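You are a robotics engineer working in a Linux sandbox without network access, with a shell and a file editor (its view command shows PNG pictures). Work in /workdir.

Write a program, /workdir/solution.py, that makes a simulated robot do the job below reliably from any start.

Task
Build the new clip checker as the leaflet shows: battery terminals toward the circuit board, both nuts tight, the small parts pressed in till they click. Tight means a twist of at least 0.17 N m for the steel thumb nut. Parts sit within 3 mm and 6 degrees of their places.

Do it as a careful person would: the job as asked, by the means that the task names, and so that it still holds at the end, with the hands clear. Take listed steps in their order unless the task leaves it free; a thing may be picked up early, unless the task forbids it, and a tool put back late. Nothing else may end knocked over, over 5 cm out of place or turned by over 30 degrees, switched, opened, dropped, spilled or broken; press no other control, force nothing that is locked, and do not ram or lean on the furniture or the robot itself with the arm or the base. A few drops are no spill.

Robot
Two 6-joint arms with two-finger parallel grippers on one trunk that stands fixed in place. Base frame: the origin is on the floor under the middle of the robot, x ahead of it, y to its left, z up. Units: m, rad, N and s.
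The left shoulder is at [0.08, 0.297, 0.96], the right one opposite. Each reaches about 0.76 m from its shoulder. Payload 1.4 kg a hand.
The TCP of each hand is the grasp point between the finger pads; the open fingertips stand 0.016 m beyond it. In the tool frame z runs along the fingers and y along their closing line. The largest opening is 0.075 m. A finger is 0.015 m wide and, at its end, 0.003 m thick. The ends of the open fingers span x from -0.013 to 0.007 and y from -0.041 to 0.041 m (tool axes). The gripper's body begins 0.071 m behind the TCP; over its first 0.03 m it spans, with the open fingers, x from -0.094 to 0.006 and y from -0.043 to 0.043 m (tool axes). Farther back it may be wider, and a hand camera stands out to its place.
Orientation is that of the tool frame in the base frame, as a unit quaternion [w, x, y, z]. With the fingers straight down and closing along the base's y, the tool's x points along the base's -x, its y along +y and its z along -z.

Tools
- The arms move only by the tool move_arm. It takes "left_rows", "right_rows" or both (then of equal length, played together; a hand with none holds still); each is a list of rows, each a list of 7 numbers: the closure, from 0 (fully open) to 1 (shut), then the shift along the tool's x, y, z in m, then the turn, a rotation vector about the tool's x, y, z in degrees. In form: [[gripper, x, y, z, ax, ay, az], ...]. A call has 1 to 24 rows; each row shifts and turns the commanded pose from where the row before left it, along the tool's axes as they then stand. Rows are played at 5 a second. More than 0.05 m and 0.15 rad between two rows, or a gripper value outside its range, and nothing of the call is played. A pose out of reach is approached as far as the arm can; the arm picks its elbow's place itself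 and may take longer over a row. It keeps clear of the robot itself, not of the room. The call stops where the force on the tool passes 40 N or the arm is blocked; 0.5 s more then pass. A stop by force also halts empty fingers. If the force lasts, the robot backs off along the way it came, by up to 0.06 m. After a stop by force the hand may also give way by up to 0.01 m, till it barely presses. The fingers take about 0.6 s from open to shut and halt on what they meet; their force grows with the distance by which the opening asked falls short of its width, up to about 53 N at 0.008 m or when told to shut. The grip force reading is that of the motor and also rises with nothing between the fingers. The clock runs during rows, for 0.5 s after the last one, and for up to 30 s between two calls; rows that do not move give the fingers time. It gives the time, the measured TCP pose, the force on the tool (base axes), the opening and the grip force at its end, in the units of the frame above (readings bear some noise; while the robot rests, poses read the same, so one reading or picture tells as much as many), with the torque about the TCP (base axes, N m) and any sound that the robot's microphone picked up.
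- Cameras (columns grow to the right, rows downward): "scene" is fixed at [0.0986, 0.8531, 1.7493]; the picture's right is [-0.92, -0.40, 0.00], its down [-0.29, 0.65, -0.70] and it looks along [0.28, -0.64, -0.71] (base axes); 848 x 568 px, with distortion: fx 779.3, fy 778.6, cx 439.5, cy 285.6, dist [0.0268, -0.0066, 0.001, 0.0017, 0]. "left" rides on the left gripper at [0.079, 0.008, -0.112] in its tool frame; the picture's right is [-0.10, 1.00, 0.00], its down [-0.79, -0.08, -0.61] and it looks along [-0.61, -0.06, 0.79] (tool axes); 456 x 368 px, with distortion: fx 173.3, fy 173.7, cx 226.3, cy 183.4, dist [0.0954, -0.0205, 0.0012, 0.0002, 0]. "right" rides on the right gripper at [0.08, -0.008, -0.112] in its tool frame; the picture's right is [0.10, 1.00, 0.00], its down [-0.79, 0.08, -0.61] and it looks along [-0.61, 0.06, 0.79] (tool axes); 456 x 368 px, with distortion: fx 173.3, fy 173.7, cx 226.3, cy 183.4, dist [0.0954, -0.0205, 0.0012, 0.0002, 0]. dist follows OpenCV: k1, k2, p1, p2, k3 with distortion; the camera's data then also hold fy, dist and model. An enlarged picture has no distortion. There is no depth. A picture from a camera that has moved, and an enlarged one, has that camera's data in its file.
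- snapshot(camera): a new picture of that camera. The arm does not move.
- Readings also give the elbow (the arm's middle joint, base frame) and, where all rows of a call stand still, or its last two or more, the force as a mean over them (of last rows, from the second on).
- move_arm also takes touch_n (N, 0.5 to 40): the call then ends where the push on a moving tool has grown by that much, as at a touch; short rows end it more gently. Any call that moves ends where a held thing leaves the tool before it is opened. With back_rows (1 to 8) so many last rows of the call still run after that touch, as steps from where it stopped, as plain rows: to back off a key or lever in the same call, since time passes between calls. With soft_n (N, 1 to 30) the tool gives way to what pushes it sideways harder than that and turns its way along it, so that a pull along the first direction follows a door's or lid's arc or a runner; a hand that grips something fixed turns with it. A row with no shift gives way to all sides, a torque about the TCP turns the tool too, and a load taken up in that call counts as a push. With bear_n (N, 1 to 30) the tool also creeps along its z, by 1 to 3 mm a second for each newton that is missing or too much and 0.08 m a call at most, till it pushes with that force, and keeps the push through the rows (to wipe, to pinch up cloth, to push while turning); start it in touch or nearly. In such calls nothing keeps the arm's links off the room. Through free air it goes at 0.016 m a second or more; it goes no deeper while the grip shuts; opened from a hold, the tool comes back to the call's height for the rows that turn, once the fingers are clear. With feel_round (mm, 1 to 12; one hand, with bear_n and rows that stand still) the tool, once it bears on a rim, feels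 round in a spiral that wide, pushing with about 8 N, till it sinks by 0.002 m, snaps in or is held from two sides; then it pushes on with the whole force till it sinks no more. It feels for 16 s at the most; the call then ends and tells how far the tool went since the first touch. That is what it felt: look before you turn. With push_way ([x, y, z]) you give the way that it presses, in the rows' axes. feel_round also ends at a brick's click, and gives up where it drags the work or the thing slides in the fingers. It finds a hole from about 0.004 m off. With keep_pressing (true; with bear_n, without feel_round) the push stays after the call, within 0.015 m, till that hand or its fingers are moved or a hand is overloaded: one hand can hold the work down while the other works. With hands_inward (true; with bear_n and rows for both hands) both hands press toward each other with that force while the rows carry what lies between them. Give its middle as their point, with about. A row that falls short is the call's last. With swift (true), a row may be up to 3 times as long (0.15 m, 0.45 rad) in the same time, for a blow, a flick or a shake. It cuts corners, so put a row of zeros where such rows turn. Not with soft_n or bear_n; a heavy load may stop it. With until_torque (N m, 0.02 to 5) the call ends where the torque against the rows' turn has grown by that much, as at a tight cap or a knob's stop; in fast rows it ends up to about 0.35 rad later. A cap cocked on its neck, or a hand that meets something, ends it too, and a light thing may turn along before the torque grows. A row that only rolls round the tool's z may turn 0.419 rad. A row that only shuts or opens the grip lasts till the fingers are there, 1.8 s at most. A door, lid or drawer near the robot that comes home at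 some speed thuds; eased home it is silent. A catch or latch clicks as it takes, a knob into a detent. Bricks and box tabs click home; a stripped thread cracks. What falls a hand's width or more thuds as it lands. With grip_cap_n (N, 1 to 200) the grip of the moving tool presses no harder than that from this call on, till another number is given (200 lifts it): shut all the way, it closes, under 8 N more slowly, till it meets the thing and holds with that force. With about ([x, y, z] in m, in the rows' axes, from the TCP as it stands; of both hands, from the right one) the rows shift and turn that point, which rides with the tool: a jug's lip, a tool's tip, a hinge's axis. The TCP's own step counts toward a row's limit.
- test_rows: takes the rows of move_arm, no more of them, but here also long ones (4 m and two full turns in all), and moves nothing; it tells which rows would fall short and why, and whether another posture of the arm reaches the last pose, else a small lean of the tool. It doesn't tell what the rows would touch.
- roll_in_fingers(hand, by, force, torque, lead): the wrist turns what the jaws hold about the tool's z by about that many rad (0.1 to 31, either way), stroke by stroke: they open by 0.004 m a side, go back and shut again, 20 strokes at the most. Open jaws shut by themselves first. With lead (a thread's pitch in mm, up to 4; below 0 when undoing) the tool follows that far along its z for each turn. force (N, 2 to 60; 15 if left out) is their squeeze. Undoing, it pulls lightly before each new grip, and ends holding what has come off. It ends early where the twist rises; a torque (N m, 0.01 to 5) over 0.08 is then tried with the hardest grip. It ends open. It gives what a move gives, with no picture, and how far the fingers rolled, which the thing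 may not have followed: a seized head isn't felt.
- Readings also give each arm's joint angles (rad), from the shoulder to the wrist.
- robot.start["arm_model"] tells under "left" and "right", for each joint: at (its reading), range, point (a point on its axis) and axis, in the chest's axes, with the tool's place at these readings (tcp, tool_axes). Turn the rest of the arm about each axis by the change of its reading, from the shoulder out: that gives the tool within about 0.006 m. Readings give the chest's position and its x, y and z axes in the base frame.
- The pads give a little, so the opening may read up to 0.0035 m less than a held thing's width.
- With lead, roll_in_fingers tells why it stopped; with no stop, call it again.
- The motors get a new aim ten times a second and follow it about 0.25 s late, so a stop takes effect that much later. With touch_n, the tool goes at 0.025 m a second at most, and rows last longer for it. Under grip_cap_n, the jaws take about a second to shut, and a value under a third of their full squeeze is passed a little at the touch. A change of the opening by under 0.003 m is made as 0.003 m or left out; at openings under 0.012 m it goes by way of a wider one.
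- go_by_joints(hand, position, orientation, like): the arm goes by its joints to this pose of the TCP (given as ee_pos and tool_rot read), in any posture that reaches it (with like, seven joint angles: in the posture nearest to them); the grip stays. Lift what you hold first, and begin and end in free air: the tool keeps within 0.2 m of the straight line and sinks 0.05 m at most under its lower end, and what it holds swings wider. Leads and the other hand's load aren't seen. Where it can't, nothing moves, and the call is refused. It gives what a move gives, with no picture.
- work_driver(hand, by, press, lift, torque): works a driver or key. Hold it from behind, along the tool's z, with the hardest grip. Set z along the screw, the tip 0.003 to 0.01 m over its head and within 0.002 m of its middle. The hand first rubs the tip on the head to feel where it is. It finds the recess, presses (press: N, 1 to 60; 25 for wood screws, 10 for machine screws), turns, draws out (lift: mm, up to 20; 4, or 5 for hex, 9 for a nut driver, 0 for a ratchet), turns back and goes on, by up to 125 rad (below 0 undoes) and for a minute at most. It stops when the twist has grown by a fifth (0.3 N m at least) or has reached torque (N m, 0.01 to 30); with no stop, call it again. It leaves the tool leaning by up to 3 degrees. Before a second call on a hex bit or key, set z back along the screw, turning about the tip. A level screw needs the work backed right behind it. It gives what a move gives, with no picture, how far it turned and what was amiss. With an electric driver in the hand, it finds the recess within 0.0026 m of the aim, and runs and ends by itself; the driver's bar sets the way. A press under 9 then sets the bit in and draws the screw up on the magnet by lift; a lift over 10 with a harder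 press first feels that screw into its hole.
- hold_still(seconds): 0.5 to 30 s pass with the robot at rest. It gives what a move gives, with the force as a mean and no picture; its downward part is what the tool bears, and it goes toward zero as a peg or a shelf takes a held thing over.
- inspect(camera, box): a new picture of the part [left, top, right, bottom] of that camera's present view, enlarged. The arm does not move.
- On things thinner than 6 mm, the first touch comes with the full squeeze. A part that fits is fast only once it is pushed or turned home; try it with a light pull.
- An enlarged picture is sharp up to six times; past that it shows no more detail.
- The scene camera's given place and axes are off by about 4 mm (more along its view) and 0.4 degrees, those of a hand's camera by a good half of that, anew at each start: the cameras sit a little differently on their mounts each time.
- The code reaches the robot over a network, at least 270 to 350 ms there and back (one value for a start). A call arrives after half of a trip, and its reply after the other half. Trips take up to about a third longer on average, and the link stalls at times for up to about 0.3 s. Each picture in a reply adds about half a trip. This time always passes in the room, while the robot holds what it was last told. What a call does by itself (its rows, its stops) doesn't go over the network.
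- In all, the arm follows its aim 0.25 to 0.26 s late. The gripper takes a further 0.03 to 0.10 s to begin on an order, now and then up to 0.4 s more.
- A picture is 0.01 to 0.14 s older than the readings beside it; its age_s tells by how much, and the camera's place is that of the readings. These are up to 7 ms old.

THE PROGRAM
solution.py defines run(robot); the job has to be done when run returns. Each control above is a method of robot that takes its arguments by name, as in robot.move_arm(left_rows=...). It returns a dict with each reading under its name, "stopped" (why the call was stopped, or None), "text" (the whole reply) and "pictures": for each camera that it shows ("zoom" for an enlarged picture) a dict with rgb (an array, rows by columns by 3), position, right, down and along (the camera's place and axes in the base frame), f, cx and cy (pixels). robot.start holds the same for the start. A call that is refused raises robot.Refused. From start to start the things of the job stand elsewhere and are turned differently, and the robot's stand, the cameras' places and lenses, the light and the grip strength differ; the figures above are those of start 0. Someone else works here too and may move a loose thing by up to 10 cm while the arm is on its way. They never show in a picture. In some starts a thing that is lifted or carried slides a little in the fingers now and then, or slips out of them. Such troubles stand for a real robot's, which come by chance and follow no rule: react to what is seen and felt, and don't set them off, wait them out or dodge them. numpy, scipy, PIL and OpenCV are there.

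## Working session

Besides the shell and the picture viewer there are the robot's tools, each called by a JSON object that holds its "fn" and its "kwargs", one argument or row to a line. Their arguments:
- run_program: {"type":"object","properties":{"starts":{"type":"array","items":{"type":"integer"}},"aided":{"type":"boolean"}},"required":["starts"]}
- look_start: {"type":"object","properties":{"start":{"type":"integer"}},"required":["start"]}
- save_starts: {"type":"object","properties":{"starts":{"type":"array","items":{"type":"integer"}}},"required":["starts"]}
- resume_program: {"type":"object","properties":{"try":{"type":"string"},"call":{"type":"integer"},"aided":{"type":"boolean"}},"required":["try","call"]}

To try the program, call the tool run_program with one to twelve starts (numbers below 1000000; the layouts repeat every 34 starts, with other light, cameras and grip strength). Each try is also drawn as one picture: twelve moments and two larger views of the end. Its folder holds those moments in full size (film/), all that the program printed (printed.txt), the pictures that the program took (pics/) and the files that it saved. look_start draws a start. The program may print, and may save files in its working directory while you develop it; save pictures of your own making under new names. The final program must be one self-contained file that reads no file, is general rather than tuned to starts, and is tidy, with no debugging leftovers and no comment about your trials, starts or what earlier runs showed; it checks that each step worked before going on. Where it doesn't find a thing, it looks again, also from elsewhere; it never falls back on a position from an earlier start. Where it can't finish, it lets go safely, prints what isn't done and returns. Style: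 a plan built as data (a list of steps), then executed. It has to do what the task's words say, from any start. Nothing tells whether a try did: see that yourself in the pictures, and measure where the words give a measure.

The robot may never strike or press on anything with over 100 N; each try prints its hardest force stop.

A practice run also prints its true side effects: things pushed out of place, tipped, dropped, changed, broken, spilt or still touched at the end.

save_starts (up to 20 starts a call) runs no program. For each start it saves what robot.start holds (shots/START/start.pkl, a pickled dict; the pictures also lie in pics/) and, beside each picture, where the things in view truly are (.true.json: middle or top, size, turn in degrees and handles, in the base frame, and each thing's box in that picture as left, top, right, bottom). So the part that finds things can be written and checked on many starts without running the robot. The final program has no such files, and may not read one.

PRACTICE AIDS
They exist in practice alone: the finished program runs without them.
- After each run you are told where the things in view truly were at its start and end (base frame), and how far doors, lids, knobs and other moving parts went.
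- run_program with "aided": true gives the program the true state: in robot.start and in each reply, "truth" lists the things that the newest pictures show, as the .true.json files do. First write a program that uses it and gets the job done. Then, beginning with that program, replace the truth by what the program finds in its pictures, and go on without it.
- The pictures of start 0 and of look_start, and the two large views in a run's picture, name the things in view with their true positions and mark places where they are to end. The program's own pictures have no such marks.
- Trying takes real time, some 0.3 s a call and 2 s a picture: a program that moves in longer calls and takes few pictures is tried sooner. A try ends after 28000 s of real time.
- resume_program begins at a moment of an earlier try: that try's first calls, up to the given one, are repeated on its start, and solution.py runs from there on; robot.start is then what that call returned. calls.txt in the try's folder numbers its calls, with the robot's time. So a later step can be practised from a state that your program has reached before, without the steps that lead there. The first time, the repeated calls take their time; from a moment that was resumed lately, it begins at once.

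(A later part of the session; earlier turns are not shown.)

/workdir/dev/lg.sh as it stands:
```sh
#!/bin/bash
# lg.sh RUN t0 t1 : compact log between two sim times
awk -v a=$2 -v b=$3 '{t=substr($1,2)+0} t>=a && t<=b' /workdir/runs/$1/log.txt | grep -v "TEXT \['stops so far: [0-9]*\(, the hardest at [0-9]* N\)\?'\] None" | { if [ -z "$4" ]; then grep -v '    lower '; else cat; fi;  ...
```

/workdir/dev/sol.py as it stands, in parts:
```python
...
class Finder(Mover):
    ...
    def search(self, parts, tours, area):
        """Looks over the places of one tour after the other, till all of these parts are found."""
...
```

View /workdir/dev/v.png

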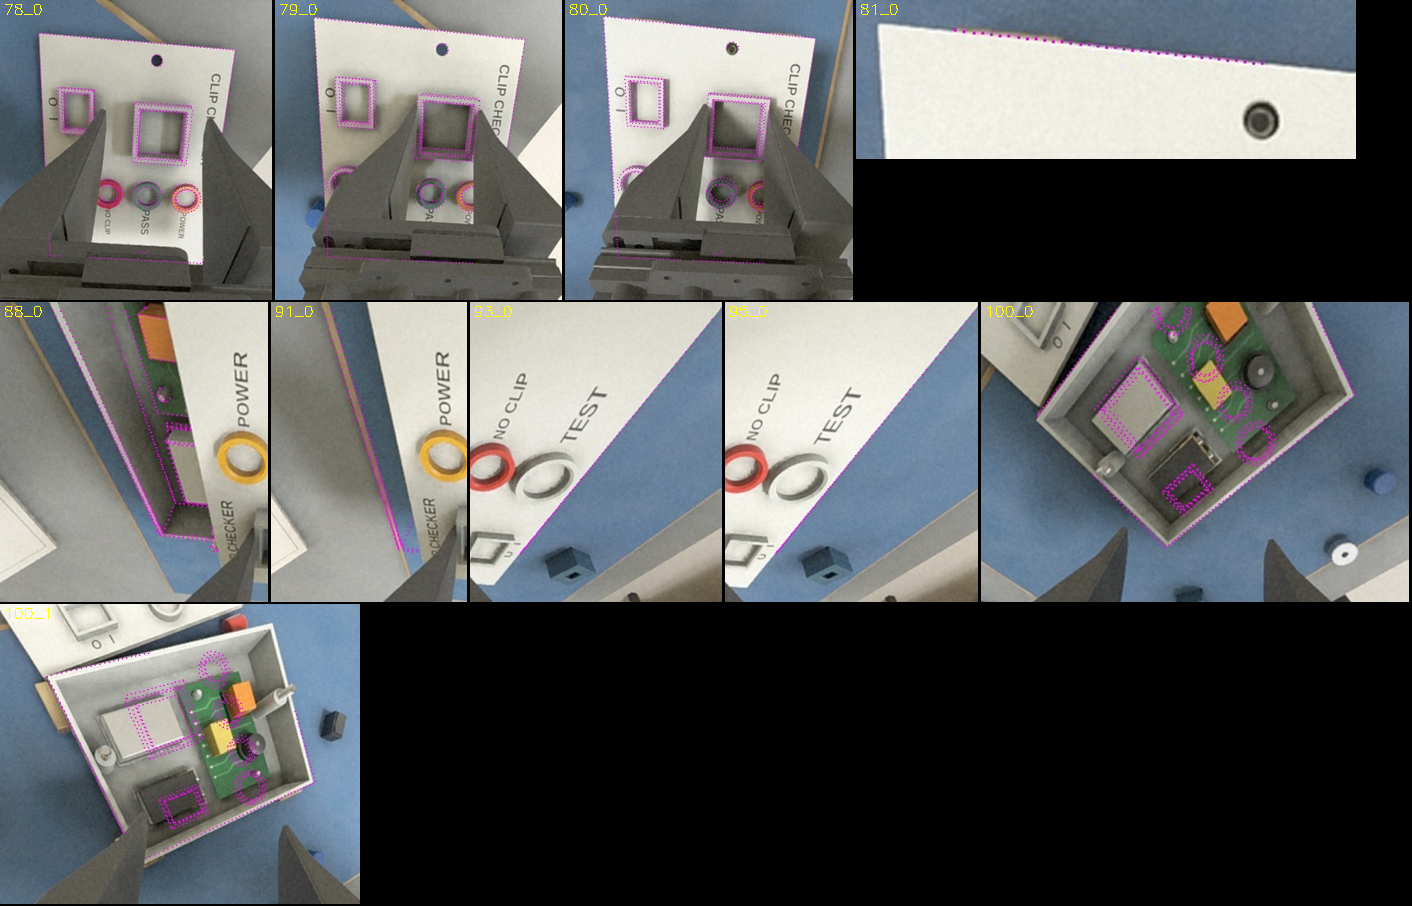

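```bash
cd /workdir; grep -n "STEP\|TROUBLE" runs/032_start17/log.txt | cut -c1-120 | head -40; W=175 dev/lg.sh 032_start17 880 1500 | grep -v "press " | head -90
```

```text
37:[453s c162] STEP 0 battery cpu 84.1096 real 527.7334
139:[692s c315] STEP 1 ballast cpu 96.0081 real 979.255
293:[1116s c600] STEP 2 circuit board cpu 121.9164 real 1659.1899
328:[1214s c658] STEP 3 buzzer cpu 128.056 real 1835.6432
371:[1406s c758] TROUBLE the buzzer is not where it was
391:[1520s c804] TROUBLE the buzzer has moved
398:[1578s c831] TROUBLE the fingers do not get round the buzzer
424:[1712s c892] TROUBLE the fingers do not get round the buzzer
491:[1995s c1043] STEP 4 relay cpu 206.6897 real 3118.634
530:[2175s c1120] TROUBLE the relay has moved
705:[2913s c1490] STEP 5 panel cpu 317.6017 real 4449.7239
751:[3069s c1589] TROUBLE the panel does not go into its place
768:[3152s c1627] TROUBLE the case does not show where it was
865:[3277s c1699] STEP 6 nut cpu 347.6482 real 5144.2985
1096:[3735s c1895] STEP 7 nut cpu 359.7925 real 6009.7632
1335:[4230s c2094] STEP 8 key top cpu 373.7498 real 7131.1891
[907s] lowered 2.8814 miss [1.28 0.78 2.88]
[909s] fit68 held ballast [120] share 0.40 len 268 at [522.9 63.2 768.5] tilt 2.5 moved [ 0.26 0. -0.53 0.16 -0.17 0.32] o292
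[909s] fit69 case [121] share 0.31 len 1340 at [501.3 29.9 749.3] tilt 0.6 moved [-1.86 2.25 -0.43 0.6 0.03 0.08]
[938s] lowered 3.0143 miss [1.37 1.74 3.01]
[940s] fit70 held ballast [122] share 0.39 len 264 at [524.7 63.3 766.1] tilt 2.9 moved [-0.3 -0.03 0.46 -0.08 -0.26 0.14] o292
[940s] fit71 case [123] share 0.34 len 1324 at [500.9 30.6 749.7] tilt 0.7 moved [-2.26 2.9 -0.04 0.6 0.3 0.11]
[970s] lowered 2.4078 miss [-0.17 2.65 2.41]
[977s] fit72 case [124] share 0.34 len 1760 at [502.2 29.2 749.5] tilt 0.3 moved [-0.96 1.53 -0.25 0.28 -0.09 -0.15]
[994s] fit73 case [125] share 0.51 len 2829 at [501.5 27.1 749.1] tilt 0.3 moved [-1.63 -0.58 -0.55 -0.25 0.13 -0.54]
[994s] fit74 measure ballast [124, 125] share 0.49 len 332 at [528.9 65.5 764.5] tilt 6.2 off [-3. -0.52 2.81 -1.12 6.07 -1.36]
[994s] ROUTE ballast left cost 8.2451 [2.46 0.7 5.08 0. ] direct True lean 21.9739 o38 tip [2.18 0. 2.29]
[1002s] fit75 case [126] share 0.54 len 2654 at [502.7 28.1 748.9] tilt 0.4 moved [-0.41 0.45 -0.83 -0.35 0.18 -0.36]
[1018s] at grip: miss [ 0.16 0.24 0.92 0.11 -0.03 0.04] F [-1.9 0.6 1.2]
[1020s] shut: opening 29.4 of 30.0 moved [-0.56 -0.12 0.66 -0.06 0.1 0.18] grip force 50.4
[1023s] fit76 held ballast [127] share 0.56 len 280 at [526.2 66. 803.5] tilt 6.4 moved [ 0.01 0.21 2.26 -1.02 0.29 0.21] o294
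[1023s] give True [529.37 61.96 763.37] tilt 4.0 lean 24.3122 o38 q [ 0.41 1.04 1.03 0.83 1.16 -1.12]
[1031s] fit77 held ballast [128] share 0.56 len 292 at [524.4 63.3 802.1] tilt 4.8 moved [-0.09 -0.05 0.12 -0.08 -0.03 0.08] o294
[1031s] fit78 case [129] share 0.54 len 2145 at [502.7 28.2 749.9] tilt 0.2 moved [-0.45 0.56 0.16 -0.23 0.01 -0.17]
[1036s] fit79 held ballast [130] share 0.53 len 230 at [524.7 64.5 781.3] tilt 5.0 moved [ 0.15 0.06 -0.28 0.05 0.3 -0.02] o294
[1036s] fit80 case [131] share 0.55 len 1949 at [502.5 29. 749.2] tilt 0.2 moved [-0.69 1.36 -0.52 -0.16 0.01 -0.05]
[1046s] lowered 8.2055 miss [0.83 2.27 8.21]
[1048s] fit81 held ballast [132] share 0.51 len 170 at [524.6 65.8 777.2] tilt 4.2 moved [ 0.61 0.08 -0.7 -0.63 -0.26 0.01] o294
[1048s] fit82 case [133] share 0.57 len 1753 at [501.5 27.6 749.5] tilt 0.2 moved [-1.64 -0.12 -0.18 -0.18 0.03 -0.25]
[1057s] lowered 7.0531 miss [0.93 0.42 7.05]
[1059s] fit83 held ballast [134] share 0.54 len 185 at [523. 62.9 777.4] tilt 4.2 moved [-0.86 -0.09 1.4 0.61 -0.38 0.32] o294
[1059s] fit84 case [135] share 0.56 len 1825 at [501.7 27.9 749.8] tilt 0.2 moved [-1.47 0.2 0.08 -0.22 -0.03 -0.21]
[1070s] lowered 8.4225 miss [ 0.13 -0.17 8.42]
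[1072s] fit85 held ballast [136] share 0.52 len 239 at [524.7 64.7 781.8] tilt 5.0 moved [ 0.47 0.09 -1.09 -0.31 0.71 -0.55] o294
[1072s] fit86 case [137] share 0.56 len 1872 at [501.9 28. 749.6] tilt 0.1 moved [-1.26 0.34 -0.1 -0.14 -0.01 -0.26]
[1084s] lowered 6.7369 miss [-0.65 -2.3 6.74]
[1086s] fit87 held ballast [138] share 0.54 len 179 at [524.2 63.8 777.9] tilt 3.8 moved [-0.14 -0.07 0.58 -0.03 -0.77 0.5 ] o294
[1086s] fit88 case [139] share 0.58 len 1839 at [502. 28.7 749.3] tilt 0.2 moved [-1.18 0.99 -0.36 -0.14 0.06 -0.09]
[1100s] lowered -0.2409 miss [-0.01 -1.03 -0.24]
[1107s] fit89 case [140] share 0.51 len 2238 at [502.8 28.8 749.7] tilt 0.2 moved [-0.33 1.09 -0.03 -0.16 0.03 -0.09]
[1116s] fit90 case [141] share 0.52 len 2603 at [501.2 28.3 750.3] tilt 0.4 moved [-1.9 0.64 0.57 0.02 0.42 -0.15]
[1116s] fit91 measure ballast [140, 141] share 0.50 len 297 at [528.3 60.8 762.1] tilt 1.8 off [ 1.74 -1.07 0.43 -0.44 1.74 -0.07]
[1116s] STEP 2 circuit board cpu 121.9164 real 1659.1899
[1116s] ROUTE circuit board right cost 2.3722 [0.3 0.57 1.5 0. ] direct True lean 19.9994 o308 tip [-13.6 -0.34 11.24]
[1134s] fit92 sight circuit board [142] share 0.58 len 980 at [ 541.6 -110.8 747.2] tilt 0.3 moved [-0.07 1.55 -2.46 0.06 -0.29 0.1 ]
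[1148s] at grip: miss [-0.35 -0.2 -0.51 -0.02 0.1 -0.14] F [-1.3 -0.5 -0.6]
[1151s] shut: opening 14.3 of 14.8 moved [-0.51 0.58 -1.41 -0.05 0.15 -0.05] grip force 27.6
[1154s] fit93 held circuit board [143] share 0.50 len 831 at [ 540.3 -109.9 775.6] tilt 0.6 moved [-0.98 0.02 -0.56 -0.13 -0.18 0.06] o143
[1154s] give True [502.95 -3.32 759.7 ] tilt 0.0 lean 19.8209 o308 q [0.65 1.07 0.97 0.77 1.77 0.63]
[1162s] fit94 held circuit board [144] share 0.47 len 842 at [501.4 -1.3 795.1] tilt 0.4 moved [-0.04 -0.05 0.06 0.15 0.18 0.03] o143
[1162s] fit95 case [145] share 0.42 len 2455 at [501.9 29.3 748. ] tilt 0.3 moved [-1.27 1.62 -1.71 -0.28 -0.16 0.31]
[1167s] fit96 held circuit board [146] share 0.47 len 678 at [499.2 -2.5 768.4] tilt 0.7 moved [-0.3 -0.08 0.36 -0.08 -0.05 0.16] o143
[1167s] fit97 case [147] share 0.42 len 2071 at [502.2 28.7 747.8] tilt 0.2 moved [-0.95 1.03 -1.88 -0.04 -0.19 0.42]
[1197s] lowered -0.8143 miss [-0.01 0.11 -0.81]
[1203s] fit98 case [148] share 0.44 len 2654 at [501.8 29.9 749. ] tilt 0.1 moved [-1.39 2.21 -0.68 0. -0.13 0.37]
[1214s] fit99 case [149] share 0.40 len 3411 at [502.4 28.9 748.8] tilt 0.6 moved [-0.76 1.24 -0.93 0.26 0.49 0.14]
[1214s] fit100 measure circuit board [148, 149] share 0.37 len 987 at [503.1 -3.3 759.5] tilt 0.3 off [ 0. 0.11 -0.19 0.26 0.21 0.4 ]
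[1214s] fit101 stray circuit board [148, 149] share 0.36 len 983 at [503.5 -2.5 758.9] tilt 0.3 colour True
[1214s] STEP 3 buzzer cpu 128.056 real 1835.6432
[1214s] ROUTE buzzer left cost 2.2612 [0.08 1.35 0.83 0. ] direct True lean 9.9991 o32 tip [-3.62 0. 0.12]
[1239s] fit102 sight buzzer [150] share 0.70 len 98 at [359.2 -88.2 761.7] tilt 0.9 moved [ 1.96 -5.43 4.04 -0.9 0.29 -3.39]
[1254s] at grip: miss [-0.7 -0.25 1.03 -0.09 -0.09 -0.14] F [-1.9 3.6 1.1]
[1256s] shut: opening 14.5 of 16.0 moved [-0.86 -0.09 0.03 -0.04 -0.01 -0.02] grip force 49.8
[1259s] fit103 held buzzer [151] share 0.78 len 78 at [359.5 -87.8 809.5] tilt 0.9 moved [-0.41 0.04 1.74 -0.03 0.2 0.12] o145
[1259s] give True [488.76 -17.23 771.2 ] tilt 0.0 lean 9.796 o32 q [0.52 1.08 0.96 0.98 1.39 1.84]
[1273s] fit104 held buzzer [152] share 0.61 len 78 at [487.7 -18.8 822.3] tilt 0.7 moved [ 0.12 -0.05 -0.08 0.12 0.44 -0.09] o145
[1273s] fit105 case [153] share 0.55 len 2113 at [503.8 26.6 749.2] tilt 0.8 moved [ 0.61 -1.04 -0.49 -0.64 -0.41 0.08]
[1278s] fit106 held buzzer [154] share 0.66 len 78 at [487.8 -18.3 793.6] tilt 0.3 moved [ 0.14 0.06 -0.29 -0.11 -0.66 0.03] o145
[1278s] fit107 case [155] share 0.53 len 1955 at [502.7 26.5 748.2] tilt 0.7 moved [-0.47 -1.17 -1.45 -0.64 -0.24 0.1 ]
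[1289s] lowered 5.3179 miss [ 0.54 -2.47 5.32]
[1291s] fit108 held buzzer [156] share 0.64 len 81 at [489.1 -17.3 793.6] tilt 0.6 moved [-0.04 -0.02 0.04 0.09 -0.19 0.08] o147
[1291s] fit109 case [157] share 0.51 len 1942 at [502.9 27.1 749.7] tilt 0.2 moved [-0.27 -0.58 -0.01 -0.17 -0.1 0.08]
[1301s] lowered 8.4453 miss [1.5 0.17 8.45]
[1303s] fit110 held buzzer [158] share 0.62 len 81 at [487. -16.4 792. ] tilt 0.4 moved [-0.02 -0.02 0.02 0.1 -0.17 0.11] o147
[1303s] fit111 case [159] share 0.51 len 1940 at [502.5 26.2 749.7] tilt 0.2 moved [-0.64 -1.52 -0. -0.2 -0.14 -0.03]
[1318s] lowered 1.4608 miss [-1.49 0.08 1.46]
[1330s] fit112 case [160] share 0.53 len 2288 at [503.6 28.8 749.5] tilt 0.3 moved [ 0.47 1.16 -0.18 0.28 0. 0.02]
[1340s] fit113 case [161] share 0.60 len 1333 at [501.3 25.6 749.2] tilt 0.9 moved [-1.89 -2.03 -0.53 -0.88 0.05 0.02]
[1340s] fit114 measure buzzer [160, 161] share 0.26 len 75 at [488.6 -16.2 767.3] tilt 1.8 off [-1.04 -0.12 -3.91 -1.37 1.15 -0. ]
[1340s] fit115 stray buzzer [160, 161] share 0.30 len 109 at [490.6 -19.9 774.5] tilt 117.4 colour True
[1340s] ROUTE buzzer left cost 19.4833 [1.26 1.01 inf 0. ] direct False lean 27.406 o32 tip [-3. 0. -2.]
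[1356s] fit116 case [162] share 0.56 len 1912 at [501.5 27.4 749.7] tilt 0.6 moved [-1.63 -0.29 -0.01 -0.54 0.22 0.06]
[1373s] at grip: miss [-0.74 0.81 -1.12 0.1 0.1 -0.11] F [-3.3 3.7 1. ]
[1376s] shut: opening 14.5 of 16.0 moved [-0.46 0.01 -1.06 0.24 -0.05 -0.14] grip force 49.6
[1379s] fit117 held buzzer [163] share 0.57 len 87 at [490.6 -21.3 818.9] tilt 117.4 moved [-0.41 -0.05 3.39 0.25 0.1 0.27] o145
[1379s] give False [368. 160. 757.7] tilt 90.0 lean 0.2737 o32 q [0.36 0.59 1.92 0.56 1.56 0.72]
[1388s] fit118 held buzzer [164] share 0.65 len 87 at [369.2 158.3 808.8] tilt 90.3 moved [ 0.22 0.06 -0.39 -0.19 -0.06 -0.07] o145
[1403s] fit119 sight buzzer [165] share 0.39 len 111 at [382.8 165.3 749.5] tilt 86.7 moved [16.17 5.19 -8.21 -0.95 3.13 -1.62]
[1406s] TROUBLE the buzzer is not where it was
[1410s] lead buzzer 0.72 [378.16 165.69 759.43]
[1423s] fit120 buzzer [167, 168] share 0.75 len 124 at [378.2 164.9 756.5] tilt 179.5 lead buzzer ways [68.19 45.29 10.56 8.49] rivals {}
[1423s] missing []
[1423s] ROUTE buzzer left cost 23.7952 [1.17 1.63 inf 0. ] direct False lean 39.9983 o32 tip [1.03 0. 0.94]
[1444s] fit121 sight buzzer [169] share 0.66 len 120 at [380.8 161.8 761.2] tilt 179.6 moved [ 2.31 -3.13 3.27 0.37 -0.16 0.33]
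[1458s] at grip: miss [ 0.02 -0.19 1.61 -0.03 0.03 -0.28] F [-0.4 0.1 0.1]
[1460s] shut: opening 14.5 of 16.0 moved [-0.01 -0.12 1.4 0.1 0.1 -0.32] grip force 49.9
```

```bash
cd /workdir; W=130 dev/lg.sh 032_start17 1278 1331 all | grep -v fit; cat dev/src/d_arm.py
```

```text
[1288s] lower [-0.55 1.48 1.85] lag 13.0687 F [-9.2 3.5 1.6]
[1289s] lower [ 0.54 -2.47 5.32] lag 18.218 F [ 7.3 -3.2 -1. ]
[1289s] lowered 5.3179 miss [ 0.54 -2.47 5.32]
[1301s] lower [ 0.5 -0.13 8.45] lag 16.2867 F [-2.8 1.6 0.7]
[1301s] lowered 8.4453 miss [1.5 0.17 8.45]
[1313s] lower [ 0.08 -0.38 8.47] lag 16.6696 F [-3.7 2. 0.3]
[1314s] lower [ 1.56 -0.38 7.37] lag 17.0953 F [-8.8 4.7 1. ]
[1315s] lower [ 1.78 -0.39 6.66] lag 17.8891 F [-7.2 4.3 0.8]
[1316s] lower [-1.61 -0.13 2.51] lag 15.0963 F [ 2.7 -2.1 -0.2]
[1317s] lower [-0.83 -0.36 1.81] lag 15.947 F [ 2.7 -0.5 0. ]
[1318s] lower [-0.79 -0.72 1.46] lag 17.0913 F [1.7 0. 0.8]
[1318s] lowered 1.4608 miss [-1.49 0.08 1.46]
# ---------------------------------------------------------------- The arms

LOW = np.array([-2.583, -1.535, 0.26, -1.535, 0.035, -2.059])
HIGH = np.array([3.019, 2.059, 3.054, 1.535, 3.106, 2.059])
UPPER_ARM, FOREARM, FOREARM_RISE = 0.264, np.hypot(0.245, 0.06), np.arctan2(0.06, 0.245)
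WRIST_DROP, WRIST_TO_TCP = 0.074, np.array([0.044, 0.0, 0.1663])
DOWN = np.diag([-1.0, 1.0, -1.0])
STIFFNESS = np.array([80.0, 80, 80, 10, 10, 10])
DRAG = np.array([3, 6, 5, 4, 5, 4]) * 1e-3
MOST_LAG, REACH_RESERVE = 0.155, 7 * MM
WRIST_MOTORS = np.r_[grid([-35, 0, 45, 88], [-33, 0, 33], [-40, 25]), grid([-38, 38], [-40, 40], [50, 105])] * MM

# Deviations of an arm's faults: joint zeros, sag and play of the joints, its foot's place, and its hand's seat.
FAULTS = np.r_[[0.035] * 6, 1e-5, 0.02, 0.02, 0.12, 0.1, 1e-5, [0.001] * 6, [0.008] * 3, [0.002] * 3, [0.005] * 3]


def links(side, q):
    """The poses of the wrist (before its last two joints) and of the tool; side is 1 for the left arm, else -1."""
    heading = rot(2, -side * q[..., 0])
    upper, fore = q[..., 1], q[..., 1] + q[..., 2] - np.pi / 2 - FOREARM_RISE
    pitch = q[..., 1] + q[..., 2] + q[..., 3] - np.pi
    out = 0.02 + UPPER_ARM * np.sin(upper) + FOREARM * np.cos(fore) - WRIST_DROP * np.sin(pitch)
    rise = UPPER_ARM * np.cos(upper) - FOREARM * np.sin(fore) - WRIST_DROP * np.cos(pitch)
    centre = heading[..., 0] * out[..., None] + UP * rise[..., None] + (0.06, 0.3 * side, 0.96)
    wrist = heading @ rot(1, pitch)
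    tool = wrist @ rot(0, side * (q[..., 4] - np.pi / 2)) @ rot(2, side * q[..., 5]) @ DOWN
    return pose(wrist, centre), pose(tool, centre + tool @ WRIST_TO_TCP)


def forward(side, q):
    return links(side, q)[1]


def inverse(side, T, farther=0.0):
    """The joint angles for a pose of the tool, or for one that lies farther out from the shoulder."""
    centre = T[..., :3, 3] - T[..., :3, :3] @ WRIST_TO_TCP - (0.06, 0.3 * side, 0.96)
    heading = np.arctan2(centre[..., 1], centre[..., 0])
    M = rot(2, -heading) @ T[..., :3, :3] @ DOWN
    pitch, roll = np.arctan2(M[..., 0, 2], M[..., 2, 2]), np.arctan2(M[..., 1, 0], M[..., 1, 1])
    lean = -np.arcsin(np.clip(M[..., 1, 2], -1, 1))
    out = np.hypot(centre[..., 0], centre[..., 1]) + farther - 0.02 + WRIST_DROP * np.sin(pitch)
    rise = centre[..., 2] + WRIST_DROP * np.cos(pitch)
    bend = np.arccos(np.clip((out ** 2 + rise ** 2 - UPPER_ARM ** 2 - FOREARM ** 2) / (2 * UPPER_ARM * FOREARM), -1, 1))
    shoulder = np.arctan2(out, rise) - np.arctan2(FOREARM * np.sin(bend), UPPER_ARM + FOREARM * np.cos(bend))
    elbow = bend + FOREARM_RISE
    return np.stack([-side * heading, shoulder, elbow, pitch + np.pi - shoulder - elbow, np.pi / 2 + side * lean,
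                     side * roll], -1)


def leeway(q):
    """How far the joints are from their nearest limit."""
    return np.minimum(q - LOW, HIGH - q).min(-1)


def point_rates(side, q, point):
    """How fast a point of the tool moves with each joint: one row a joint."""
    places = forward(side, q[..., None, :] + 1e-5 * np.eye(7, 6, -1)) @ np.r_[point, 1]
    return (places[..., 1:, :3] - places[..., :1, :3]) / 1e-5


def eased(path):
    """A path from its first point on, sped up and slowed down so gently that the soft arm does not swing."""
    weights = np.convolve(np.ones(3) / 3, np.ones(4) / 4)
    padded = np.pad(path, ((4, 6), (0, 0)), 'edge')
    return np.transpose([np.convolve(column, weights, 'valid') for column in padded.T])


def camera_pose(shot):
    axes = Rotation.from_matrix(np.c_[shot['right'], shot['down'], shot['along']]).as_matrix()
    return pose(axes, shot['position'])


class Arm:
    """One arm with its camera. It turns readings into true poses, and true poses into rows."""

    def __init__(self, robot, name):
        self.robot, self.name, self.side = robot, name, 1 if name == 'left' else -1
        self.read(robot.start)
        self.lens = robot.start['pictures'][name]
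        self.eye = inv(forward(self.side, self.joints)) @ camera_pose(self.lens)
        self.faults = np.zeros(len(FAULTS))
        self.ordered, self.in_step = self.joints, False
        self.closure, self.squeeze = 0.0, 200
        self.sounds, self.stops, self.white = [], 0, np.full(3, 128.0)

    def read(self, reply):
        """Takes the joints from a reply, and sharpens their rounded readings by the finer one of the tool's place."""
        q = np.delete(reply[self.name + '_joint angles'], 2)
        rates, miss = point_rates(self.side, q, (0, 0, 0)), reply[self.name + '_ee_pos'] - forward(self.side, q)[:3, 3]
        self.joints = q + rates @ np.linalg.solve(rates.T @ rates + 0.08 * np.eye(3), miss)
        self.opening = reply[self.name + '_gripper_width']
        self.force = np.array(reply.get(self.name + '_mean force', reply[self.name + '_force']))
        self.moment = np.array(reply[self.name + '_moment'])

    def bent(self, q, lag, faults):
        """What the true joint angles have beyond the readings q, while the motors pull ahead by lag."""
        levers = point_rates(self.side, q, (-0.044, 0, -0.12))[..., 2]
        return faults[:6] - faults[6:12] * levers + faults[12:18] * np.tanh(lag / 0.002)

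    def true_pose(self, q, lag=0.0, faults=None):
        faults = self.faults if faults is None else faults
        chain = forward(self.side, q + self.bent(q, lag, faults))
        return shift(*faults[18:21]) @ chain @ nudge(np.eye(4), faults[21:])

    def joints_for(self, T, rounds=2):
        """The readings at which the tool truly stands at T."""
        q = true = inverse(self.side, shift(*-self.faults[18:21]) @ T @ inv(nudge(np.eye(4), self.faults[21:])))
        for _ in range(rounds):
            q = true - self.bent(q, 0.0, self.faults)
        return q

    def rough_joints(self, T):
        return inverse(self.side, shift(*-self.faults[18:21]) @ T) - self.faults[:6]

    def leeway(self, T):
        """How far the joints stay from their limits at T, both as they are read and as they may truly be."""
        read = self.rough_joints(T)
        true = inverse(self.side, T, REACH_RESERVE)
        return np.minimum(np.minimum(leeway(read), read[..., 2] - 0.37), leeway(true) + 0.04 * (true[..., 2] > LOW[2]))

    def lifted(self, tools, lift):
        """Joint angles for poses raised by lift; the tool leans outward where it would else be out of reach."""
        tools = shift(z=lift) @ tools
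        for _ in range(20):
            q = inverse(self.side, tools, REACH_RESERVE + 3 * MM)
            short = (q[:, 2] < 0.45) | (q[:, 3] > HIGH[3] - 0.02)
            axis = rot(2, -self.side * q[:, 0])[..., 1]
            tools = nudge(tools, np.c_[0 * axis, -1.5 * DEG * axis] * short[:, None])
        return np.clip(self.joints_for(tools), LOW + 0.01, HIGH - 0.01)

    @property
    def pose(self):
        return self.true_pose(self.joints, self.ordered - self.joints)

    @property
    def holding(self):
        return self.closure == 1 and self.opening > 5 * MM

    @property
    def snapped(self):
        """Whether a part was heard to snap in, and not to pop out again."""
        return [sound for sound in self.sounds if sound in ('snap', 'pop')][-1:] == ['snap']

    def call(self, control, **arguments):
        try:
            reply = getattr(self.robot, control)(**arguments)
        except self.robot.Refused as refusal:
            raise Trouble(f'{control} was refused: {refusal}') from refusal
        self.sounds += re.findall(r'\w+', ' '.join(re.findall('heard:(.*)', reply['text'])))
        return reply

    def jump(self, q):
        """Goes to joint angles through free air, which also tells for sure what the arm was last ordered."""
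        T = forward(self.side, q)
        x, y, z, w = Rotation.from_matrix(T[:3, :3]).as_quat().tolist()
        reply = self.call('go_by_joints', hand=self.name, position=T[:3, 3].tolist(), orientation=[w, x, y, z],
                          like=np.insert(q, 2, 0).tolist())
        self.read(reply)
        self.ordered, self.in_step = (self.joints, False) if reply['stopped'] else (q, True)

    def play(self, path, closure=None, **options):
        """Orders the joints along a path, one row or more for each of its points."""
        self.closure = self.closure if closure is None else closure
        points = [self.ordered]
        for q in np.clip(path, LOW - 0.02, HIGH + 0.02):
            for count in itertools.count(1):
                between = np.linspace(points[-1], q, count + 1)
                tools = forward(self.side, between)
                steps = norm(offset(tools[:-1], tools[1:]).reshape(-1, 2, 3), axis=2)
                if (steps <= (0.047, 0.142)).all():
                    break
            points += list(between[1:])
        tools = forward(self.side, np.array(points))
        steps = inv(tools[:-1]) @ tools[1:]
        rows = np.c_[np.full(len(steps), self.closure), steps[:, :3, 3], turn_of(steps) / DEG]
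        for first in range(0, len(rows), 24):
            reply = self.call('move_arm', **{self.name + '_rows': rows[first:first + 24].tolist()},
                              grip_cap_n=self.squeeze, **options)
            self.read(reply)
            self.ordered = points[min(first + 24, len(rows))]
            trace_call(self, reply)  # dev
            gave_way = (self.ordered - self.joints)[1] > 0.9 * MOST_LAG and self.force[2] < 12
            self.stops = self.stops + 1 if reply['stopped'] else 0
            if reply['stopped'] or gave_way:
                self.ordered, self.in_step = self.joints, False
                if self.stops > 6:
                    raise Hopeless(f'the {self.name} arm is stuck')
                raise Trouble(f'the {self.name} arm was stopped: {reply["stopped"] or "it gave way"}')

    def sweep(self, way):
        """Follows a way of joint angles at an even pace, in eased stretches."""
        tools = forward(self.side, way)
        steps = np.c_[norm(offset(tools[:-1], tools[1:]).reshape(-1, 2, 3), axis=2), abs(np.diff(way[:, 1:3], axis=0))]
        effort = np.r_[0, np.cumsum((steps / (0.045, 0.135, 0.05, 0.07)).max(1))]
        stops = np.linspace(0, effort[-1], int(effort[-1]) + 2)
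        path = np.transpose([np.interp(stops, effort, column) for column in way.T])
        for first in range(0, len(path) - 1, 18):
            self.play(eased(np.r_[[self.ordered], path[first + 1:first + 19]]))

    def twist(self, path, torque):
        """Follows a path of joint angles till the torque against it has grown by so much. Tells whether it has."""
        try:
            self.play(eased(np.r_[[self.ordered], path]), until_torque=torque)
        except Trouble as stop:
            if 'torque grew' not in str(stop):
                raise
            return True
        return False

    def open_to(self, opening):
        closure = float(np.clip(1 - opening / WIDEST, 0, 1))
        if abs(closure - self.closure) > 0.01:
            self.play([self.ordered] * 2, closure)

    def shut(self, squeeze):
        self.squeeze = squeeze
        self.play([self.ordered] * 5, 1.0)

    def glide(self, T, pace=8 * MM):
        """Moves the tool to T along a straight line, by so much a row."""
        now = self.pose
        way = offset(now, T)
        count = int(max(norm(way[:3]) / pace, norm(way[3:]) / (8 * pace))) + 1
        path = self.joints_for(nudge(now, np.linspace(0, 1, count + 1)[:, None] * way))
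        path += self.joints - path[0]
        lag = DRAG * np.clip(np.diff(path, axis=0) * count / 0.004, -1, 1)
        self.play(eased(np.r_[[self.ordered], path[1:] + lag]))

    def correct(self, T, onward):
        """Orders half of the way that the tool still lacks to T, and all of the way from there to onward."""
        here, there, after = self.joints_for(np.array([self.pose, T, onward]))
        self.play([self.ordered + (there - here) / 2 + after - there])

    def miss(self, T, point):
        """Where a point of the tool is, from where the pose T would put it."""
        return (self.pose - T)[:3] @ np.r_[point, 1]

    def settle(self, T, within, point=FINGERTIP * UP, tries=6):
        """Corrects what friction leaves over, till a point of the tool is where T puts it."""
        for _ in range(tries):
            if norm(self.miss(T, point) * (1, 1, 0.5)) > within:
                self.correct(T, T)

    def lower(self, T, beyond, point):
        """Lowers the tool in small steps till it meets something, or is beyond T by so much. Gives its height over T."""
        height = self.miss(T, point)[2]
        for _ in range(40):
            self.correct(shift(z=height) @ T, shift(z=height - 1.5 * MM) @ T)
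            before, height = height, self.miss(T, point)[2]
            lag = (forward(self.side, self.joints) - forward(self.side, self.ordered))[2] @ np.r_[point, 1]
            trace('    lower', self.miss(T, point) * 1e3, 'lag', lag * 1e3, 'F', self.force)  # dev
            if height < -beyond or (lag > 7 * MM and before - height < 0.7 * MM):
                break
        return height

    def bear(self, force, T, point):
        """Pushes straight down with a point of the tool, which stays in line with the pose T.

        More force than the shoulder holds for long is given for a moment only.
        """
        here, there = self.joints_for(np.array([self.pose, shift(z=self.miss(T, point)[2]) @ T]))
        rest, give = self.joints + there - here, -point_rates(self.side, self.joints, point)[:, 2] / STIFFNESS
        lasting = min(force, MOST_LAG / give[1])
        path = np.linspace(self.ordered, rest + lasting * give, 4)[1:]
        self.play(np.r_[path, [rest + force * give] * 2, path[-1:], path[-1:]] if force > lasting else path)

    def picture(self, point, radius):
        """An enlarged picture of what lies within radius of a point."""
        local = move(inv(self.pose @ self.eye), point)
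        ray = local[:2] / local[2]
        spread = 1 + ray @ ray * (self.lens['dist'][0] + ray @ ray * self.lens['dist'][1])
        size = np.array(self.lens['rgb'].shape[1::-1])
        half = size * np.clip(self.lens['f'] * radius * norm(local) / local[2] ** 2 / size[1], 1 / 12, 1 / 2)
        middle = np.clip((self.lens['cx'], self.lens['cy']) + self.lens['f'] * ray * spread, half, size - half)
        box = np.r_[middle - half, middle + half].round().astype(int).tolist()
        shot = self.call('inspect', camera=self.name, box=box)['pictures']['zoom']
        picture = Picture(shot['rgb'], shot['f'], (shot['cx'], shot['cy']), self.pose @ self.eye, self.white)
        trace_picture(self, picture)  # dev
        return picture

    def find_fingers(self):
        """Corrects the camera's mount by where it sees the open fingers."""
        picture = self.picture(self.pose[:3, 3], 0.05)
        shape, spread = fingers(self.opening), deviation(2.5, 0.2)
        fit = polish(shape, refine(shape, self.pose, [picture], spread), [picture], spread, spread / 2, 6, self.pose)
        trace_fit('fingers', shape, fit, [picture])  # dev
        if fit.share > 0.25:
            self.eye = inv(fit.pose) @ picture.camera

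    def calibrate(self, sightings, case, anchored):
        """Fits the faults to sightings of the case (joints, lag, its pose in the camera). Gives the case's pose."""
        q, lag, seen = (np.array(column) for column in zip(*sightings))
        loose = deviation((50, 50, 0), (0, 0, 6)) * (not anchored)

        def misses(x):
            faults = x[6:] * FAULTS
            found = self.true_pose(q, lag, faults) @ self.eye @ seen
            miss = offset(found, nudge(case, x[:6] * loose)) / deviation(0.5, 0.15)
            return np.r_[(miss / (1 + (miss / 3) ** 2) ** 0.25).ravel(), x]

        x = least_squares(misses, np.r_[np.zeros(6), self.faults / FAULTS], max_nfev=40).x
        self.faults = x[6:] * FAULTS
        self.residual = misses(x)[:6 * len(q)].reshape(-1, 6) * deviation(0.5, 0.15)  # dev
        return nudge(case, x[:6] * loose)
```

```bash
cd /workdir; cat dev/src/f_moving.py; python3 - <<'EOF'
import re
for run in ['032_start17','032_start6','032_start8','032_start19','032_start12','032_start13']:
    out=[];prev=False;arm=''
    for l in open(f'/workdir/runs/{run}/log.txt'):
        m=re.search(r'ROUTE \D*?(left|right)',l)
        if m: arm=m[1][0]
        m=re.search(r'\[(\d+)s.*lower \[.*lag (\S+)',l)
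        if m and not prev: out.append(f'{m[1]}{arm}:{float(m[2]):.0f}')
        if 'TEXT' not in l: prev=bool(m)
    print(run,' '.join(out))
EOF
```

```text
# ---------------------------------------------------------------- Moving about and taking pictures

def leaning(heading, pitch, sideways=0.0):
    """The tool's axes with its back toward heading and its fingers leaning that way by pitch (degrees)."""
    return rot(2, heading * DEG) @ rot(1, -pitch * DEG) @ rot(0, sideways * DEG) @ DOWN


VIEW_GRID = grid(np.arange(0, 360, 15), np.arange(-40, 46, 12), [-24, -12, 0, 12, 24])
VIEW_AXES = leaning(*VIEW_GRID.T)


class Mover:
    """Moves one arm at a time over the bench, while the other one waits at the side."""

    def __init__(self, robot, bench):
        self.robot, self.bench = robot, bench
        self.arms = [Arm(robot, name) for name in ('left', 'right')]
        self.active = None

    @staticmethod
    def waiting_joints(arm):
        return inverse(arm.side, pose(leaning(50 * arm.side, 0), (0.22, 0.55 * arm.side, 1.0)))

    def activate(self, arm):
        """Makes this arm, or none, the only one over the bench."""
        if self.active not in (None, arm):
            self.travel(self.active, self.waiting_joints(self.active))
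        self.active = arm

    def travel(self, arm, goal, load=None, margin=12 * MM):
        """Goes to the joint angles goal, over whatever is in the way. load is a part and its pose in the tool."""
        self.activate(arm)
        relief = self.bench.relief(load and load[0])
        if not arm.in_step:
            arm.sweep(np.r_[[arm.joints], arm.lifted(arm.pose[None], 0.03)])
            arm.jump(arm.joints)

        def room(tools):
            gaps = [*relief.room(arm, tools, max(arm.opening, 0), relief.safe)]
            return np.min(gaps + ([relief.gap(relief.safe, tools @ load[1], load[0].kind.shape.bulk)] if load else []), 0)

        along = np.linspace(0, 1, int(abs(goal - arm.joints) @ (0.5, 0.4, 0.4, 0.25, 0.2, 0.12) / (7 * MM)) + 3)
        line = arm.joints + along[:, None] * (goal - arm.joints)
        tools = arm.true_pose(line)
        lack, way = margin - room(tools), line
        for extra in np.arange(0, 0.1, 0.015) if lack.max() > 0 else ():
            first = max(lack[0], 0) + np.arange(0, 0.25, 0.005)
            last = np.maximum(((lack[1:] - first[:, None] * (1 - along[1:])) / along[1:]).max(1), 0)
            k = np.argmin(first + last)
            way = arm.lifted(tools, first[k] + (last[k] - first[k]) * along + extra)
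            if room(arm.true_pose(way)).min() > 0.6 * margin:
                break
        else:
            if lack.max() > 0:
                raise Trouble(f'no free way for the {arm.name} arm')
        for stretch in (np.array([line[0], way[0]]), way, np.array([way[-1], goal])):
            if np.ptp(stretch, axis=0).max() > 0.003:
                arm.sweep(stretch)

    def viewpoints(self, arm, relief, point, distance, toward, aims):
        """Joint angles that show a point from a direction near toward, and their costs; the best come first."""
        rays = np.c_[-np.sin(np.array(aims) * DEG), np.zeros(len(aims)), np.cos(np.array(aims) * DEG)]
        axes = np.repeat(VIEW_AXES, len(aims), 0)
        back = -np.einsum('nij,nj->ni', axes, np.tile(rays, (len(VIEW_AXES), 1)))
        tools = pose(axes, point + distance * back - axes @ arm.eye[:3, 3])
        q = arm.rough_joints(tools)
        cost = (np.arccos(np.clip(back @ toward, -1, 1)) / (12 * DEG)) ** 2 + 0.5 * abs(q - arm.joints).sum(1)
        cost += 2 * (1 + axes[:, 2, 2]) + 4 * np.maximum(0.8 - q[:, 2], 0)
        order = np.nonzero(arm.leeway(tools) > 0.06)[0]
        order = order[np.argsort(cost[order])][:400]
        order = order[np.min(relief.room(arm, tools[order], WIDEST, relief.safe), 0) > 13 * MM]
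        sight = point + np.arange(0.015, distance, 0.004)[:, None] * back[order, None]
        for layer, fine in ((relief.wide, 10), (relief.exact, 30)):
            cost[order] += fine * (sight[..., 2] < relief.height(layer, sight)).any(1)
        order = order[np.argsort(cost[order])]
        return arm.joints_for(tools[order]), cost[order]

    def view(self, point, radius, distance, toward=UP, part=None):
        """Takes a picture of a point, or of the part there, from the best place that an arm can reach."""
        relief, options = self.bench.relief(part, point), []
        for arm, farther in itertools.product(self.arms, (0, 0.04, 0.1)):
            q, cost = self.viewpoints(arm, relief, point, distance + farther, toward, (6, 13, 20))
            if len(q):
                options.append((cost[0] + 50 * farther + (arm is not self.active) - 8 * point[1] * arm.side, arm, q[0]))
        if not options:
            raise Trouble('no arm can look there')
        _, arm, q = min(options, key=lambda option: option[0])
        self.travel(arm, q)
        arm.open_to(WIDEST)
        return self.picture(arm, point, radius, self.bench.things(part))

    @staticmethod
    def picture(arm, point, radius, screens):
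        """A picture that knows what the fingers and the screens, each a shape and its pose, hide in it."""
        picture = arm.picture(point, radius)
        near = [(shape, T) for shape, T in screens if norm(T[:3, 3] - point) < 0.06 + shape.radius + radius]
        picture.hide_behind(near + [(fingers(arm.opening), arm.pose)])
        return picture
032_start17 508r:1 597l:-1 614l:-2 628l:-3 647l:-4 662l:-4 749l:10 761l:10 773l:8 786l:5 799l:8 888r:-17 919r:-17 949r:-19 1045l:7 1057l:11 1066l:4 1082l:4 1096l:4 1177r:-7 1288l:13 1301l:16 1313l:17 1394l:16 1477l:16 1655r:0 1805r:-3 1883l:17 1895l:17 1907l:12 1920l:17 1973l:-2 2064l:16 2154l:16 2265r:0 2351l:12 2362l:17 2374l:12 2386l:16 2453r:0 2540r:-2 2621l:12 2632l:16 2724l:16 2810r:-5 2886r:-7 2980l:7 2995l:7 3012l:8 3025l:7 3036l:6 3048l:12 3061l:9 3142l:8 3239l:-0 3337l:0 3802r:-2 4280l:-1 4356l:-8 4415l:-7 4482l:-2 4540l:3 4636r:3 4724l:0 4782l:-3 4855l:0 4925l:-4 5024r:-1 5109r:1 5169r:2 5231r:-3 5293r:-3 5366r:1 5444r:1 5500r:0
032_start6 523l:-2 618l:-5 676l:-3 730l:-2 792l:-15 897r:1 976l:-7 1076l:3 1122l:1 1183r:4 1247l:4 1289l:2 1353l:-1 1410l:-10 1504l:-1 1999l:-5 2017l:-7 2034l:-4 2648l:4 2709l:6 2720l:6 2731l:7 2744l:5 2756l:7 2819r:-2 2874r:7 2941l:6 2953l:3 2971l:6 3020l:5 3086r:4 3154l:6 3198l:5 3250l:-0 3268l:5 3281l:2 3347l:6 3400l:5 3456l:0 3499l:5 3564l:2 3632l:-1 3692l:4 3756l:3
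032_start8 583l:2 655l:-10 735l:-3 751l:-3 838r:1 910l:-2 964l:0 1028l:-0 1093l:-5 1167l:1 1182l:-3 1203l:0 1635l:1 1704l:-3 1784r:-7 2214l:0 2258l:2 2315l:1 2383l:1 2430l:4 2487l:0 2546l:-0 2608l:-3 2661l:-0 2736r:0 2800l:1 2865l:1 2921l:3 3006r:2 3072r:-0 3146l:-2 3190l:4
032_start19 542r:-1 618l:3 707r:-5 776l:-0 826l:-0 880l:-0 936l:-1 985l:-1 1040l:-1 1114l:-3 1206l:44 1219l:67 1231l:48 1314l:-1 1368l:-1 1425l:-12 1533r:1 1626r:2 1682r:6 1746l:3 1793l:4 1864l:-1 1950l:-1 2402r:-6 2941r:2 3011l:4 3083l:2 3161r:1 3220r:-1 3284l:2 3335l:3 3409r:-2 3487l:1 3546l:-2 3600l:1 3663l:1 3735r:1 3810l:-1 3881l:1 3955l:1 4024l:6
032_start12 565r:1 623r:2 708r:-9 816r:-9 906r:2 985r:1 1047r:-2 1111r:2 1187l:6 1267r:1 1374r:-4 1406r:-4 1439r:-7 1472r:-1
032_start13 619l:1 636l:-0 699l:1 773l:-4 858r:-3 940l:3 979l:4 1054l:4 1137r:2 1197l:3 1255l:-1 1338l:-1 1760l:1 2212l:3 2262l:2 2315l:4 2378l:1 2458r:3 2533r:-0 2596r:3 2652r:-2 2706r:5 2787l:-0 2864l:0 2917l:0 2965l:-0 3020l:-1 3076l:-4 3132l:-4 3186l:-5 3270r:3
```

```bash
cd /workdir; cat dev/devtools.py | sed -n 1,80p; for s in 17 19 6 12 8 13; do echo == $s; grep TEXT runs/032_start$s/log.txt | grep -v "TEXT \['stops so far: [0-9]*\(, the hardest at [0-9]* N\)\?'\] None" | grep -v "torque grew" | cut -c1-260 | head -12; done
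```

```text
"""hooks for lines tagged # dev"""
import os,pickle,time,numpy as np,cv2
np.set_printoptions(precision=2,suppress=True,linewidth=250)
STATE=dict(clock=0,calls=0,pics=0,fits=0,t0=time.time(),last=None)
def trace(*a):
    with open('log.txt','a') as f: print(f"[{STATE['clock']:.0f}s c{STATE['calls']}]",*[round(float(x),4) if isinstance(x,(float,np.floating)) else x for x in a],file=f)
def trace_call(arm,reply):
    STATE['clock']=reply['clock']; STATE['last']=reply
    extra=[l for l in reply['text'].split('\n') if not l.startswith(('clock','left','right','chest'))]
    if extra or reply['stopped']: trace('  TEXT',extra,reply['stopped'])
def trace_picture(arm,p):
    STATE['pics']+=1; p.number=STATE['pics']; p.arm=arm.name
    os.makedirs('seen',exist_ok=True)
    pickle.dump(dict(rgb=p.rgb,f=p.f,centre=p.centre,camera=p.camera,tool=arm.pose,opening=arm.opening,arm=arm.name,white=arm.white,joints=arm.joints,ordered=arm.ordered),open(f'seen/{p.number}.pkl','wb'))
def overlay(p,items,s=1.5,pad=45):
    im=cv2.resize((255*(p.rgb/255.)**0.7).astype(np.uint8),None,fx=s,fy=s,interpolation=cv2.INTER_CUBIC); allpx=[]
    for k,(sh,T) in enumerate(items):
        px=p.outline(sh,T,4.0)[1]; allpx.append(px)
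        for x,y in ((px+0.5)*s-0.5).round().astype(int): im[y:y+2,x:x+2]=[(255,0,255),(255,255,0),(0,255,0)][k%3]
    px=np.concatenate(allpx)*s
    if pad and len(px):
        lo=np.maximum(px.min(0)-pad*s,0).astype(int); hi=(px.max(0)+pad*s).astype(int); im=im[lo[1]:hi[1],lo[0]:hi[0]]
    return im
def trace_fit(tag,shape,fit,pictures,*more):
    STATE['fits']+=1; os.makedirs('fits',exist_ok=True); T=fit.pose
    trace(f"fit{STATE['fits']}",tag,'pics',[p.number for p in pictures],f'share {fit.share:.2f} len {fit.length:.0f} at',(T[:3,3]*1e3).round(1),f'tilt {np.degrees(np.arccos(np.clip(T[2,2],-1,1))):.1f}',*more)
    for k,p in enumerate(pictures): cv2.imwrite(f"fits/{STATE['fits']}_{k}.jpg",overlay(p,[(shape,T)])[...,::-1],[1,93])
MATCHES=[]
def trace_match(name,fit,miss,pictures): pass
def start_no(): return int(os.getcwd().split('start')[-1].split('_')[0])
class Counted:
    def __init__(s,r):
        s.r=r; s.start=r.start; s.Refused=r.Refused; fn=f'/workdir/cache/pics{start_no()}.pkl'
        if {'left','right'}<=set(r.start.get('pictures',{})): pickle.dump(r.start['pictures'],open(fn,'wb'))
        else: s.start=dict(r.start,pictures=pickle.load(open(fn,'rb')) if os.path.exists(fn) else pickle.load(open(f'/workdir/shots/{start_no()}/start.pkl','rb'))['pictures'])
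    def __getattr__(s,n):
        f=getattr(s.r,n)
        def g(**k): STATE['calls']+=1; return f(**k)
        return g
def save_state(F,fn):
    pickle.dump(dict(case=F.bench.case,white={a.name:a.white for a in F.arms},arms={a.name:(a.faults,a.eye) for a in F.arms},parts=[(p.name,p.pose) for p in F.bench.parts],lofts=F.bench.assembly.lofts,seats=F.bench.seats,
        live={a.name:(a.ordered,a.in_step,a.closure,a.squeeze) for a in F.arms},active=F.active and F.active.name,calls=STATE['calls'],step=STATE.get('step')),open(fn,'wb'))
def load_state(F,fn,live=False):
    S=pickle.load(open(fn,'rb')); b=F.bench; b.case=S['case']; P=type(b.parts[0])
    b.parts=[P(n,T) for n,T in S['parts']]
    if 'lofts' in S: b.assembly=type(b.assembly)(*S['lofts']); b.seats=S['seats']
    for a in F.arms:
        a.faults,a.eye=S['arms'][a.name]; a.white=S['white'][a.name]
        if live:
            a.ordered,a.in_step,a.closure,a.squeeze=S['live'][a.name]
            if S['active']==a.name: F.active=a
        else: a.jump(F.waiting_joints(a)); a.open_to(0.075)
    return S
def checkpoint(F,k): STATE['step']=k; os.makedirs('state',exist_ok=True); save_state(F,f'state/{k}.pkl')
def resume(F,where):
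    run,k=where; S=load_state(F,f'/workdir/runs/{run}/state/{k}.pkl',True); STATE['calls']=S['calls']; return k
== 17
[1989s c1040]   TEXT ['heard: snap'] None
[2907s c1487]   TEXT ['heard: snap'] None
[3151s c1626]   TEXT ['stops so far: 1, the hardest at 40 N', 'stopped in row 11 (left hand): the force on the tool passed its limit at 40 N (the readings are from after the stop); the commanded pose is now the measured one'] stopped in row 11 (left hand): the
[3152s c1627]   TEXT ['stops so far: 2, the hardest at 40 N', 'stopped in row 1 (left hand): the force on the tool passed its limit at 40 N (the readings are from after the stop); the commanded pose is now the measured one'] stopped in row 1 (left hand): the f
[3156s c1629]   TEXT ['stops so far: 3, the hardest at 40 N', 'stopped in row 3 (left hand): the force on the tool passed its limit at 40 N (the readings are from after the stop); the commanded pose is now the measured one'] stopped in row 3 (left hand): the f
[4442s c2218]   TEXT ['stops so far: 4, the hardest at 40 N', 'stopped in row 7 (left hand): the arm was blocked (hand on something outside); the commanded pose is now the measured one'] stopped in row 7 (left hand): the arm was blocked (hand on something outs
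[4444s c2219]   TEXT ['stops so far: 5, the hardest at 40 N', 'stopped in row 6 (left hand): the arm was blocked (hand on something outside); the commanded pose is now the measured one'] stopped in row 6 (left hand): the arm was blocked (hand on something outs
[4506s c2253]   TEXT ['stops so far: 6, the hardest at 40 N', 'stopped in row 7 (left hand): the arm was blocked (hand on something outside); the commanded pose is now the measured one'] stopped in row 7 (left hand): the arm was blocked (hand on something outs
[4562s c2283]   TEXT ['stops so far: 7, the hardest at 40 N', 'stopped in row 7 (left hand): the arm was blocked (hand on something outside); the commanded pose is now the measured one'] stopped in row 7 (left hand): the arm was blocked (hand on something outs
[4808s c2407]   TEXT ['stops so far: 8, the hardest at 40 N', 'stopped in row 7 (left hand): the arm was blocked (hand on something outside); the commanded pose is now the measured one'] stopped in row 7 (left hand): the arm was blocked (hand on something outs
[4877s c2444]   TEXT ['stops so far: 9, the hardest at 40 N', 'stopped in row 6 (right hand): the arm was blocked (hand on something outside); the commanded pose is now the measured one'] stopped in row 6 (right hand): the arm was blocked (hand on something ou
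[4951s c2484]   TEXT ['stops so far: 10, the hardest at 40 N', 'stopped in row 7 (left hand): the arm was blocked (hand on something outside); the commanded pose is now the measured one'] stopped in row 7 (left hand): the arm was blocked (hand on something out
== 19
[1691s c793]   TEXT ['heard: snap'] None
[1806s c856]   TEXT ['heard: snap'] None
[3027s c1407]   TEXT ['heard: snap'] None
[3233s c1511]   TEXT ['heard: snap'] None
[3346s c1578]   TEXT ['heard: snap'] None
[3623s c1725]   TEXT ['stops so far: 1', 'stopped in row 7 (left hand): the arm was blocked (hand on something outside); the commanded pose is now the measured one'] stopped in row 7 (left hand): the arm was blocked (hand on something outside); the commanded p
[3676s c1757]   TEXT ['heard: snap', 'stops so far: 1'] None
[3898s c1869]   TEXT ['heard: snap', 'stops so far: 1'] None
[4021s c1929]   TEXT ['heard: snap', 'stops so far: 1'] None
== 6
[1134s c555]   TEXT ['heard: snap'] None
[1303s c651]   TEXT ['heard: snap', 'stops so far: 1', 'stopped in row 7 (left hand): the arm was blocked (hand on something outside); the commanded pose is now the measured one'] stopped in row 7 (left hand): the arm was blocked (hand on something outside); t
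[2764s c1363]   TEXT ['heard: snap', 'stops so far: 1'] None
[2879s c1425]   TEXT ['heard: snap', 'stops so far: 1'] None
[3031s c1525]   TEXT ['heard: snap', 'stops so far: 1'] None
[3294s c1680]   TEXT ['heard: snap', 'stops so far: 1'] None
[3509s c1803]   TEXT ['heard: snap', 'stops so far: 1'] None
[3771s c1943]   TEXT ['stops so far: 2', 'stopped in row 7 (left hand): the arm was blocked (hand on something outside); the commanded pose is now the measured one'] stopped in row 7 (left hand): the arm was blocked (hand on something outside); the commanded p
[3774s c1944]   TEXT ['heard: snap', 'stops so far: 3', 'stopped in row 10 (left hand): the arm was blocked (hand on something outside); the commanded pose is now the measured one'] stopped in row 10 (left hand): the arm was blocked (hand on something outside)
== 12
[1065s c477]   TEXT ['heard: snap'] None
[1128s c516]   TEXT ['heard: snap'] None
== 8
[981s c445]   TEXT ['heard: snap'] None
[1044s c486]   TEXT ['heard: snap'] None
[2268s c1107]   TEXT ['heard: snap'] None
[2328s c1145]   TEXT ['heard: snap'] None
[2441s c1218]   TEXT ['heard: snap'] None
[2681s c1362]   TEXT ['heard: snap'] None
[2882s c1470]   TEXT ['heard: snap'] None
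[3200s c1648]   TEXT ['heard: snap'] None
== 13
[988s c461]   TEXT ['heard: snap'] None
[1212s c563]   TEXT ['heard: snap'] None
[2335s c1101]   TEXT ['stops so far: 1', 'stopped in row 7 (right hand): the arm was blocked (hand on something outside); the commanded pose is now the measured one'] stopped in row 7 (right hand): the arm was blocked (hand on something outside); the commanded
```

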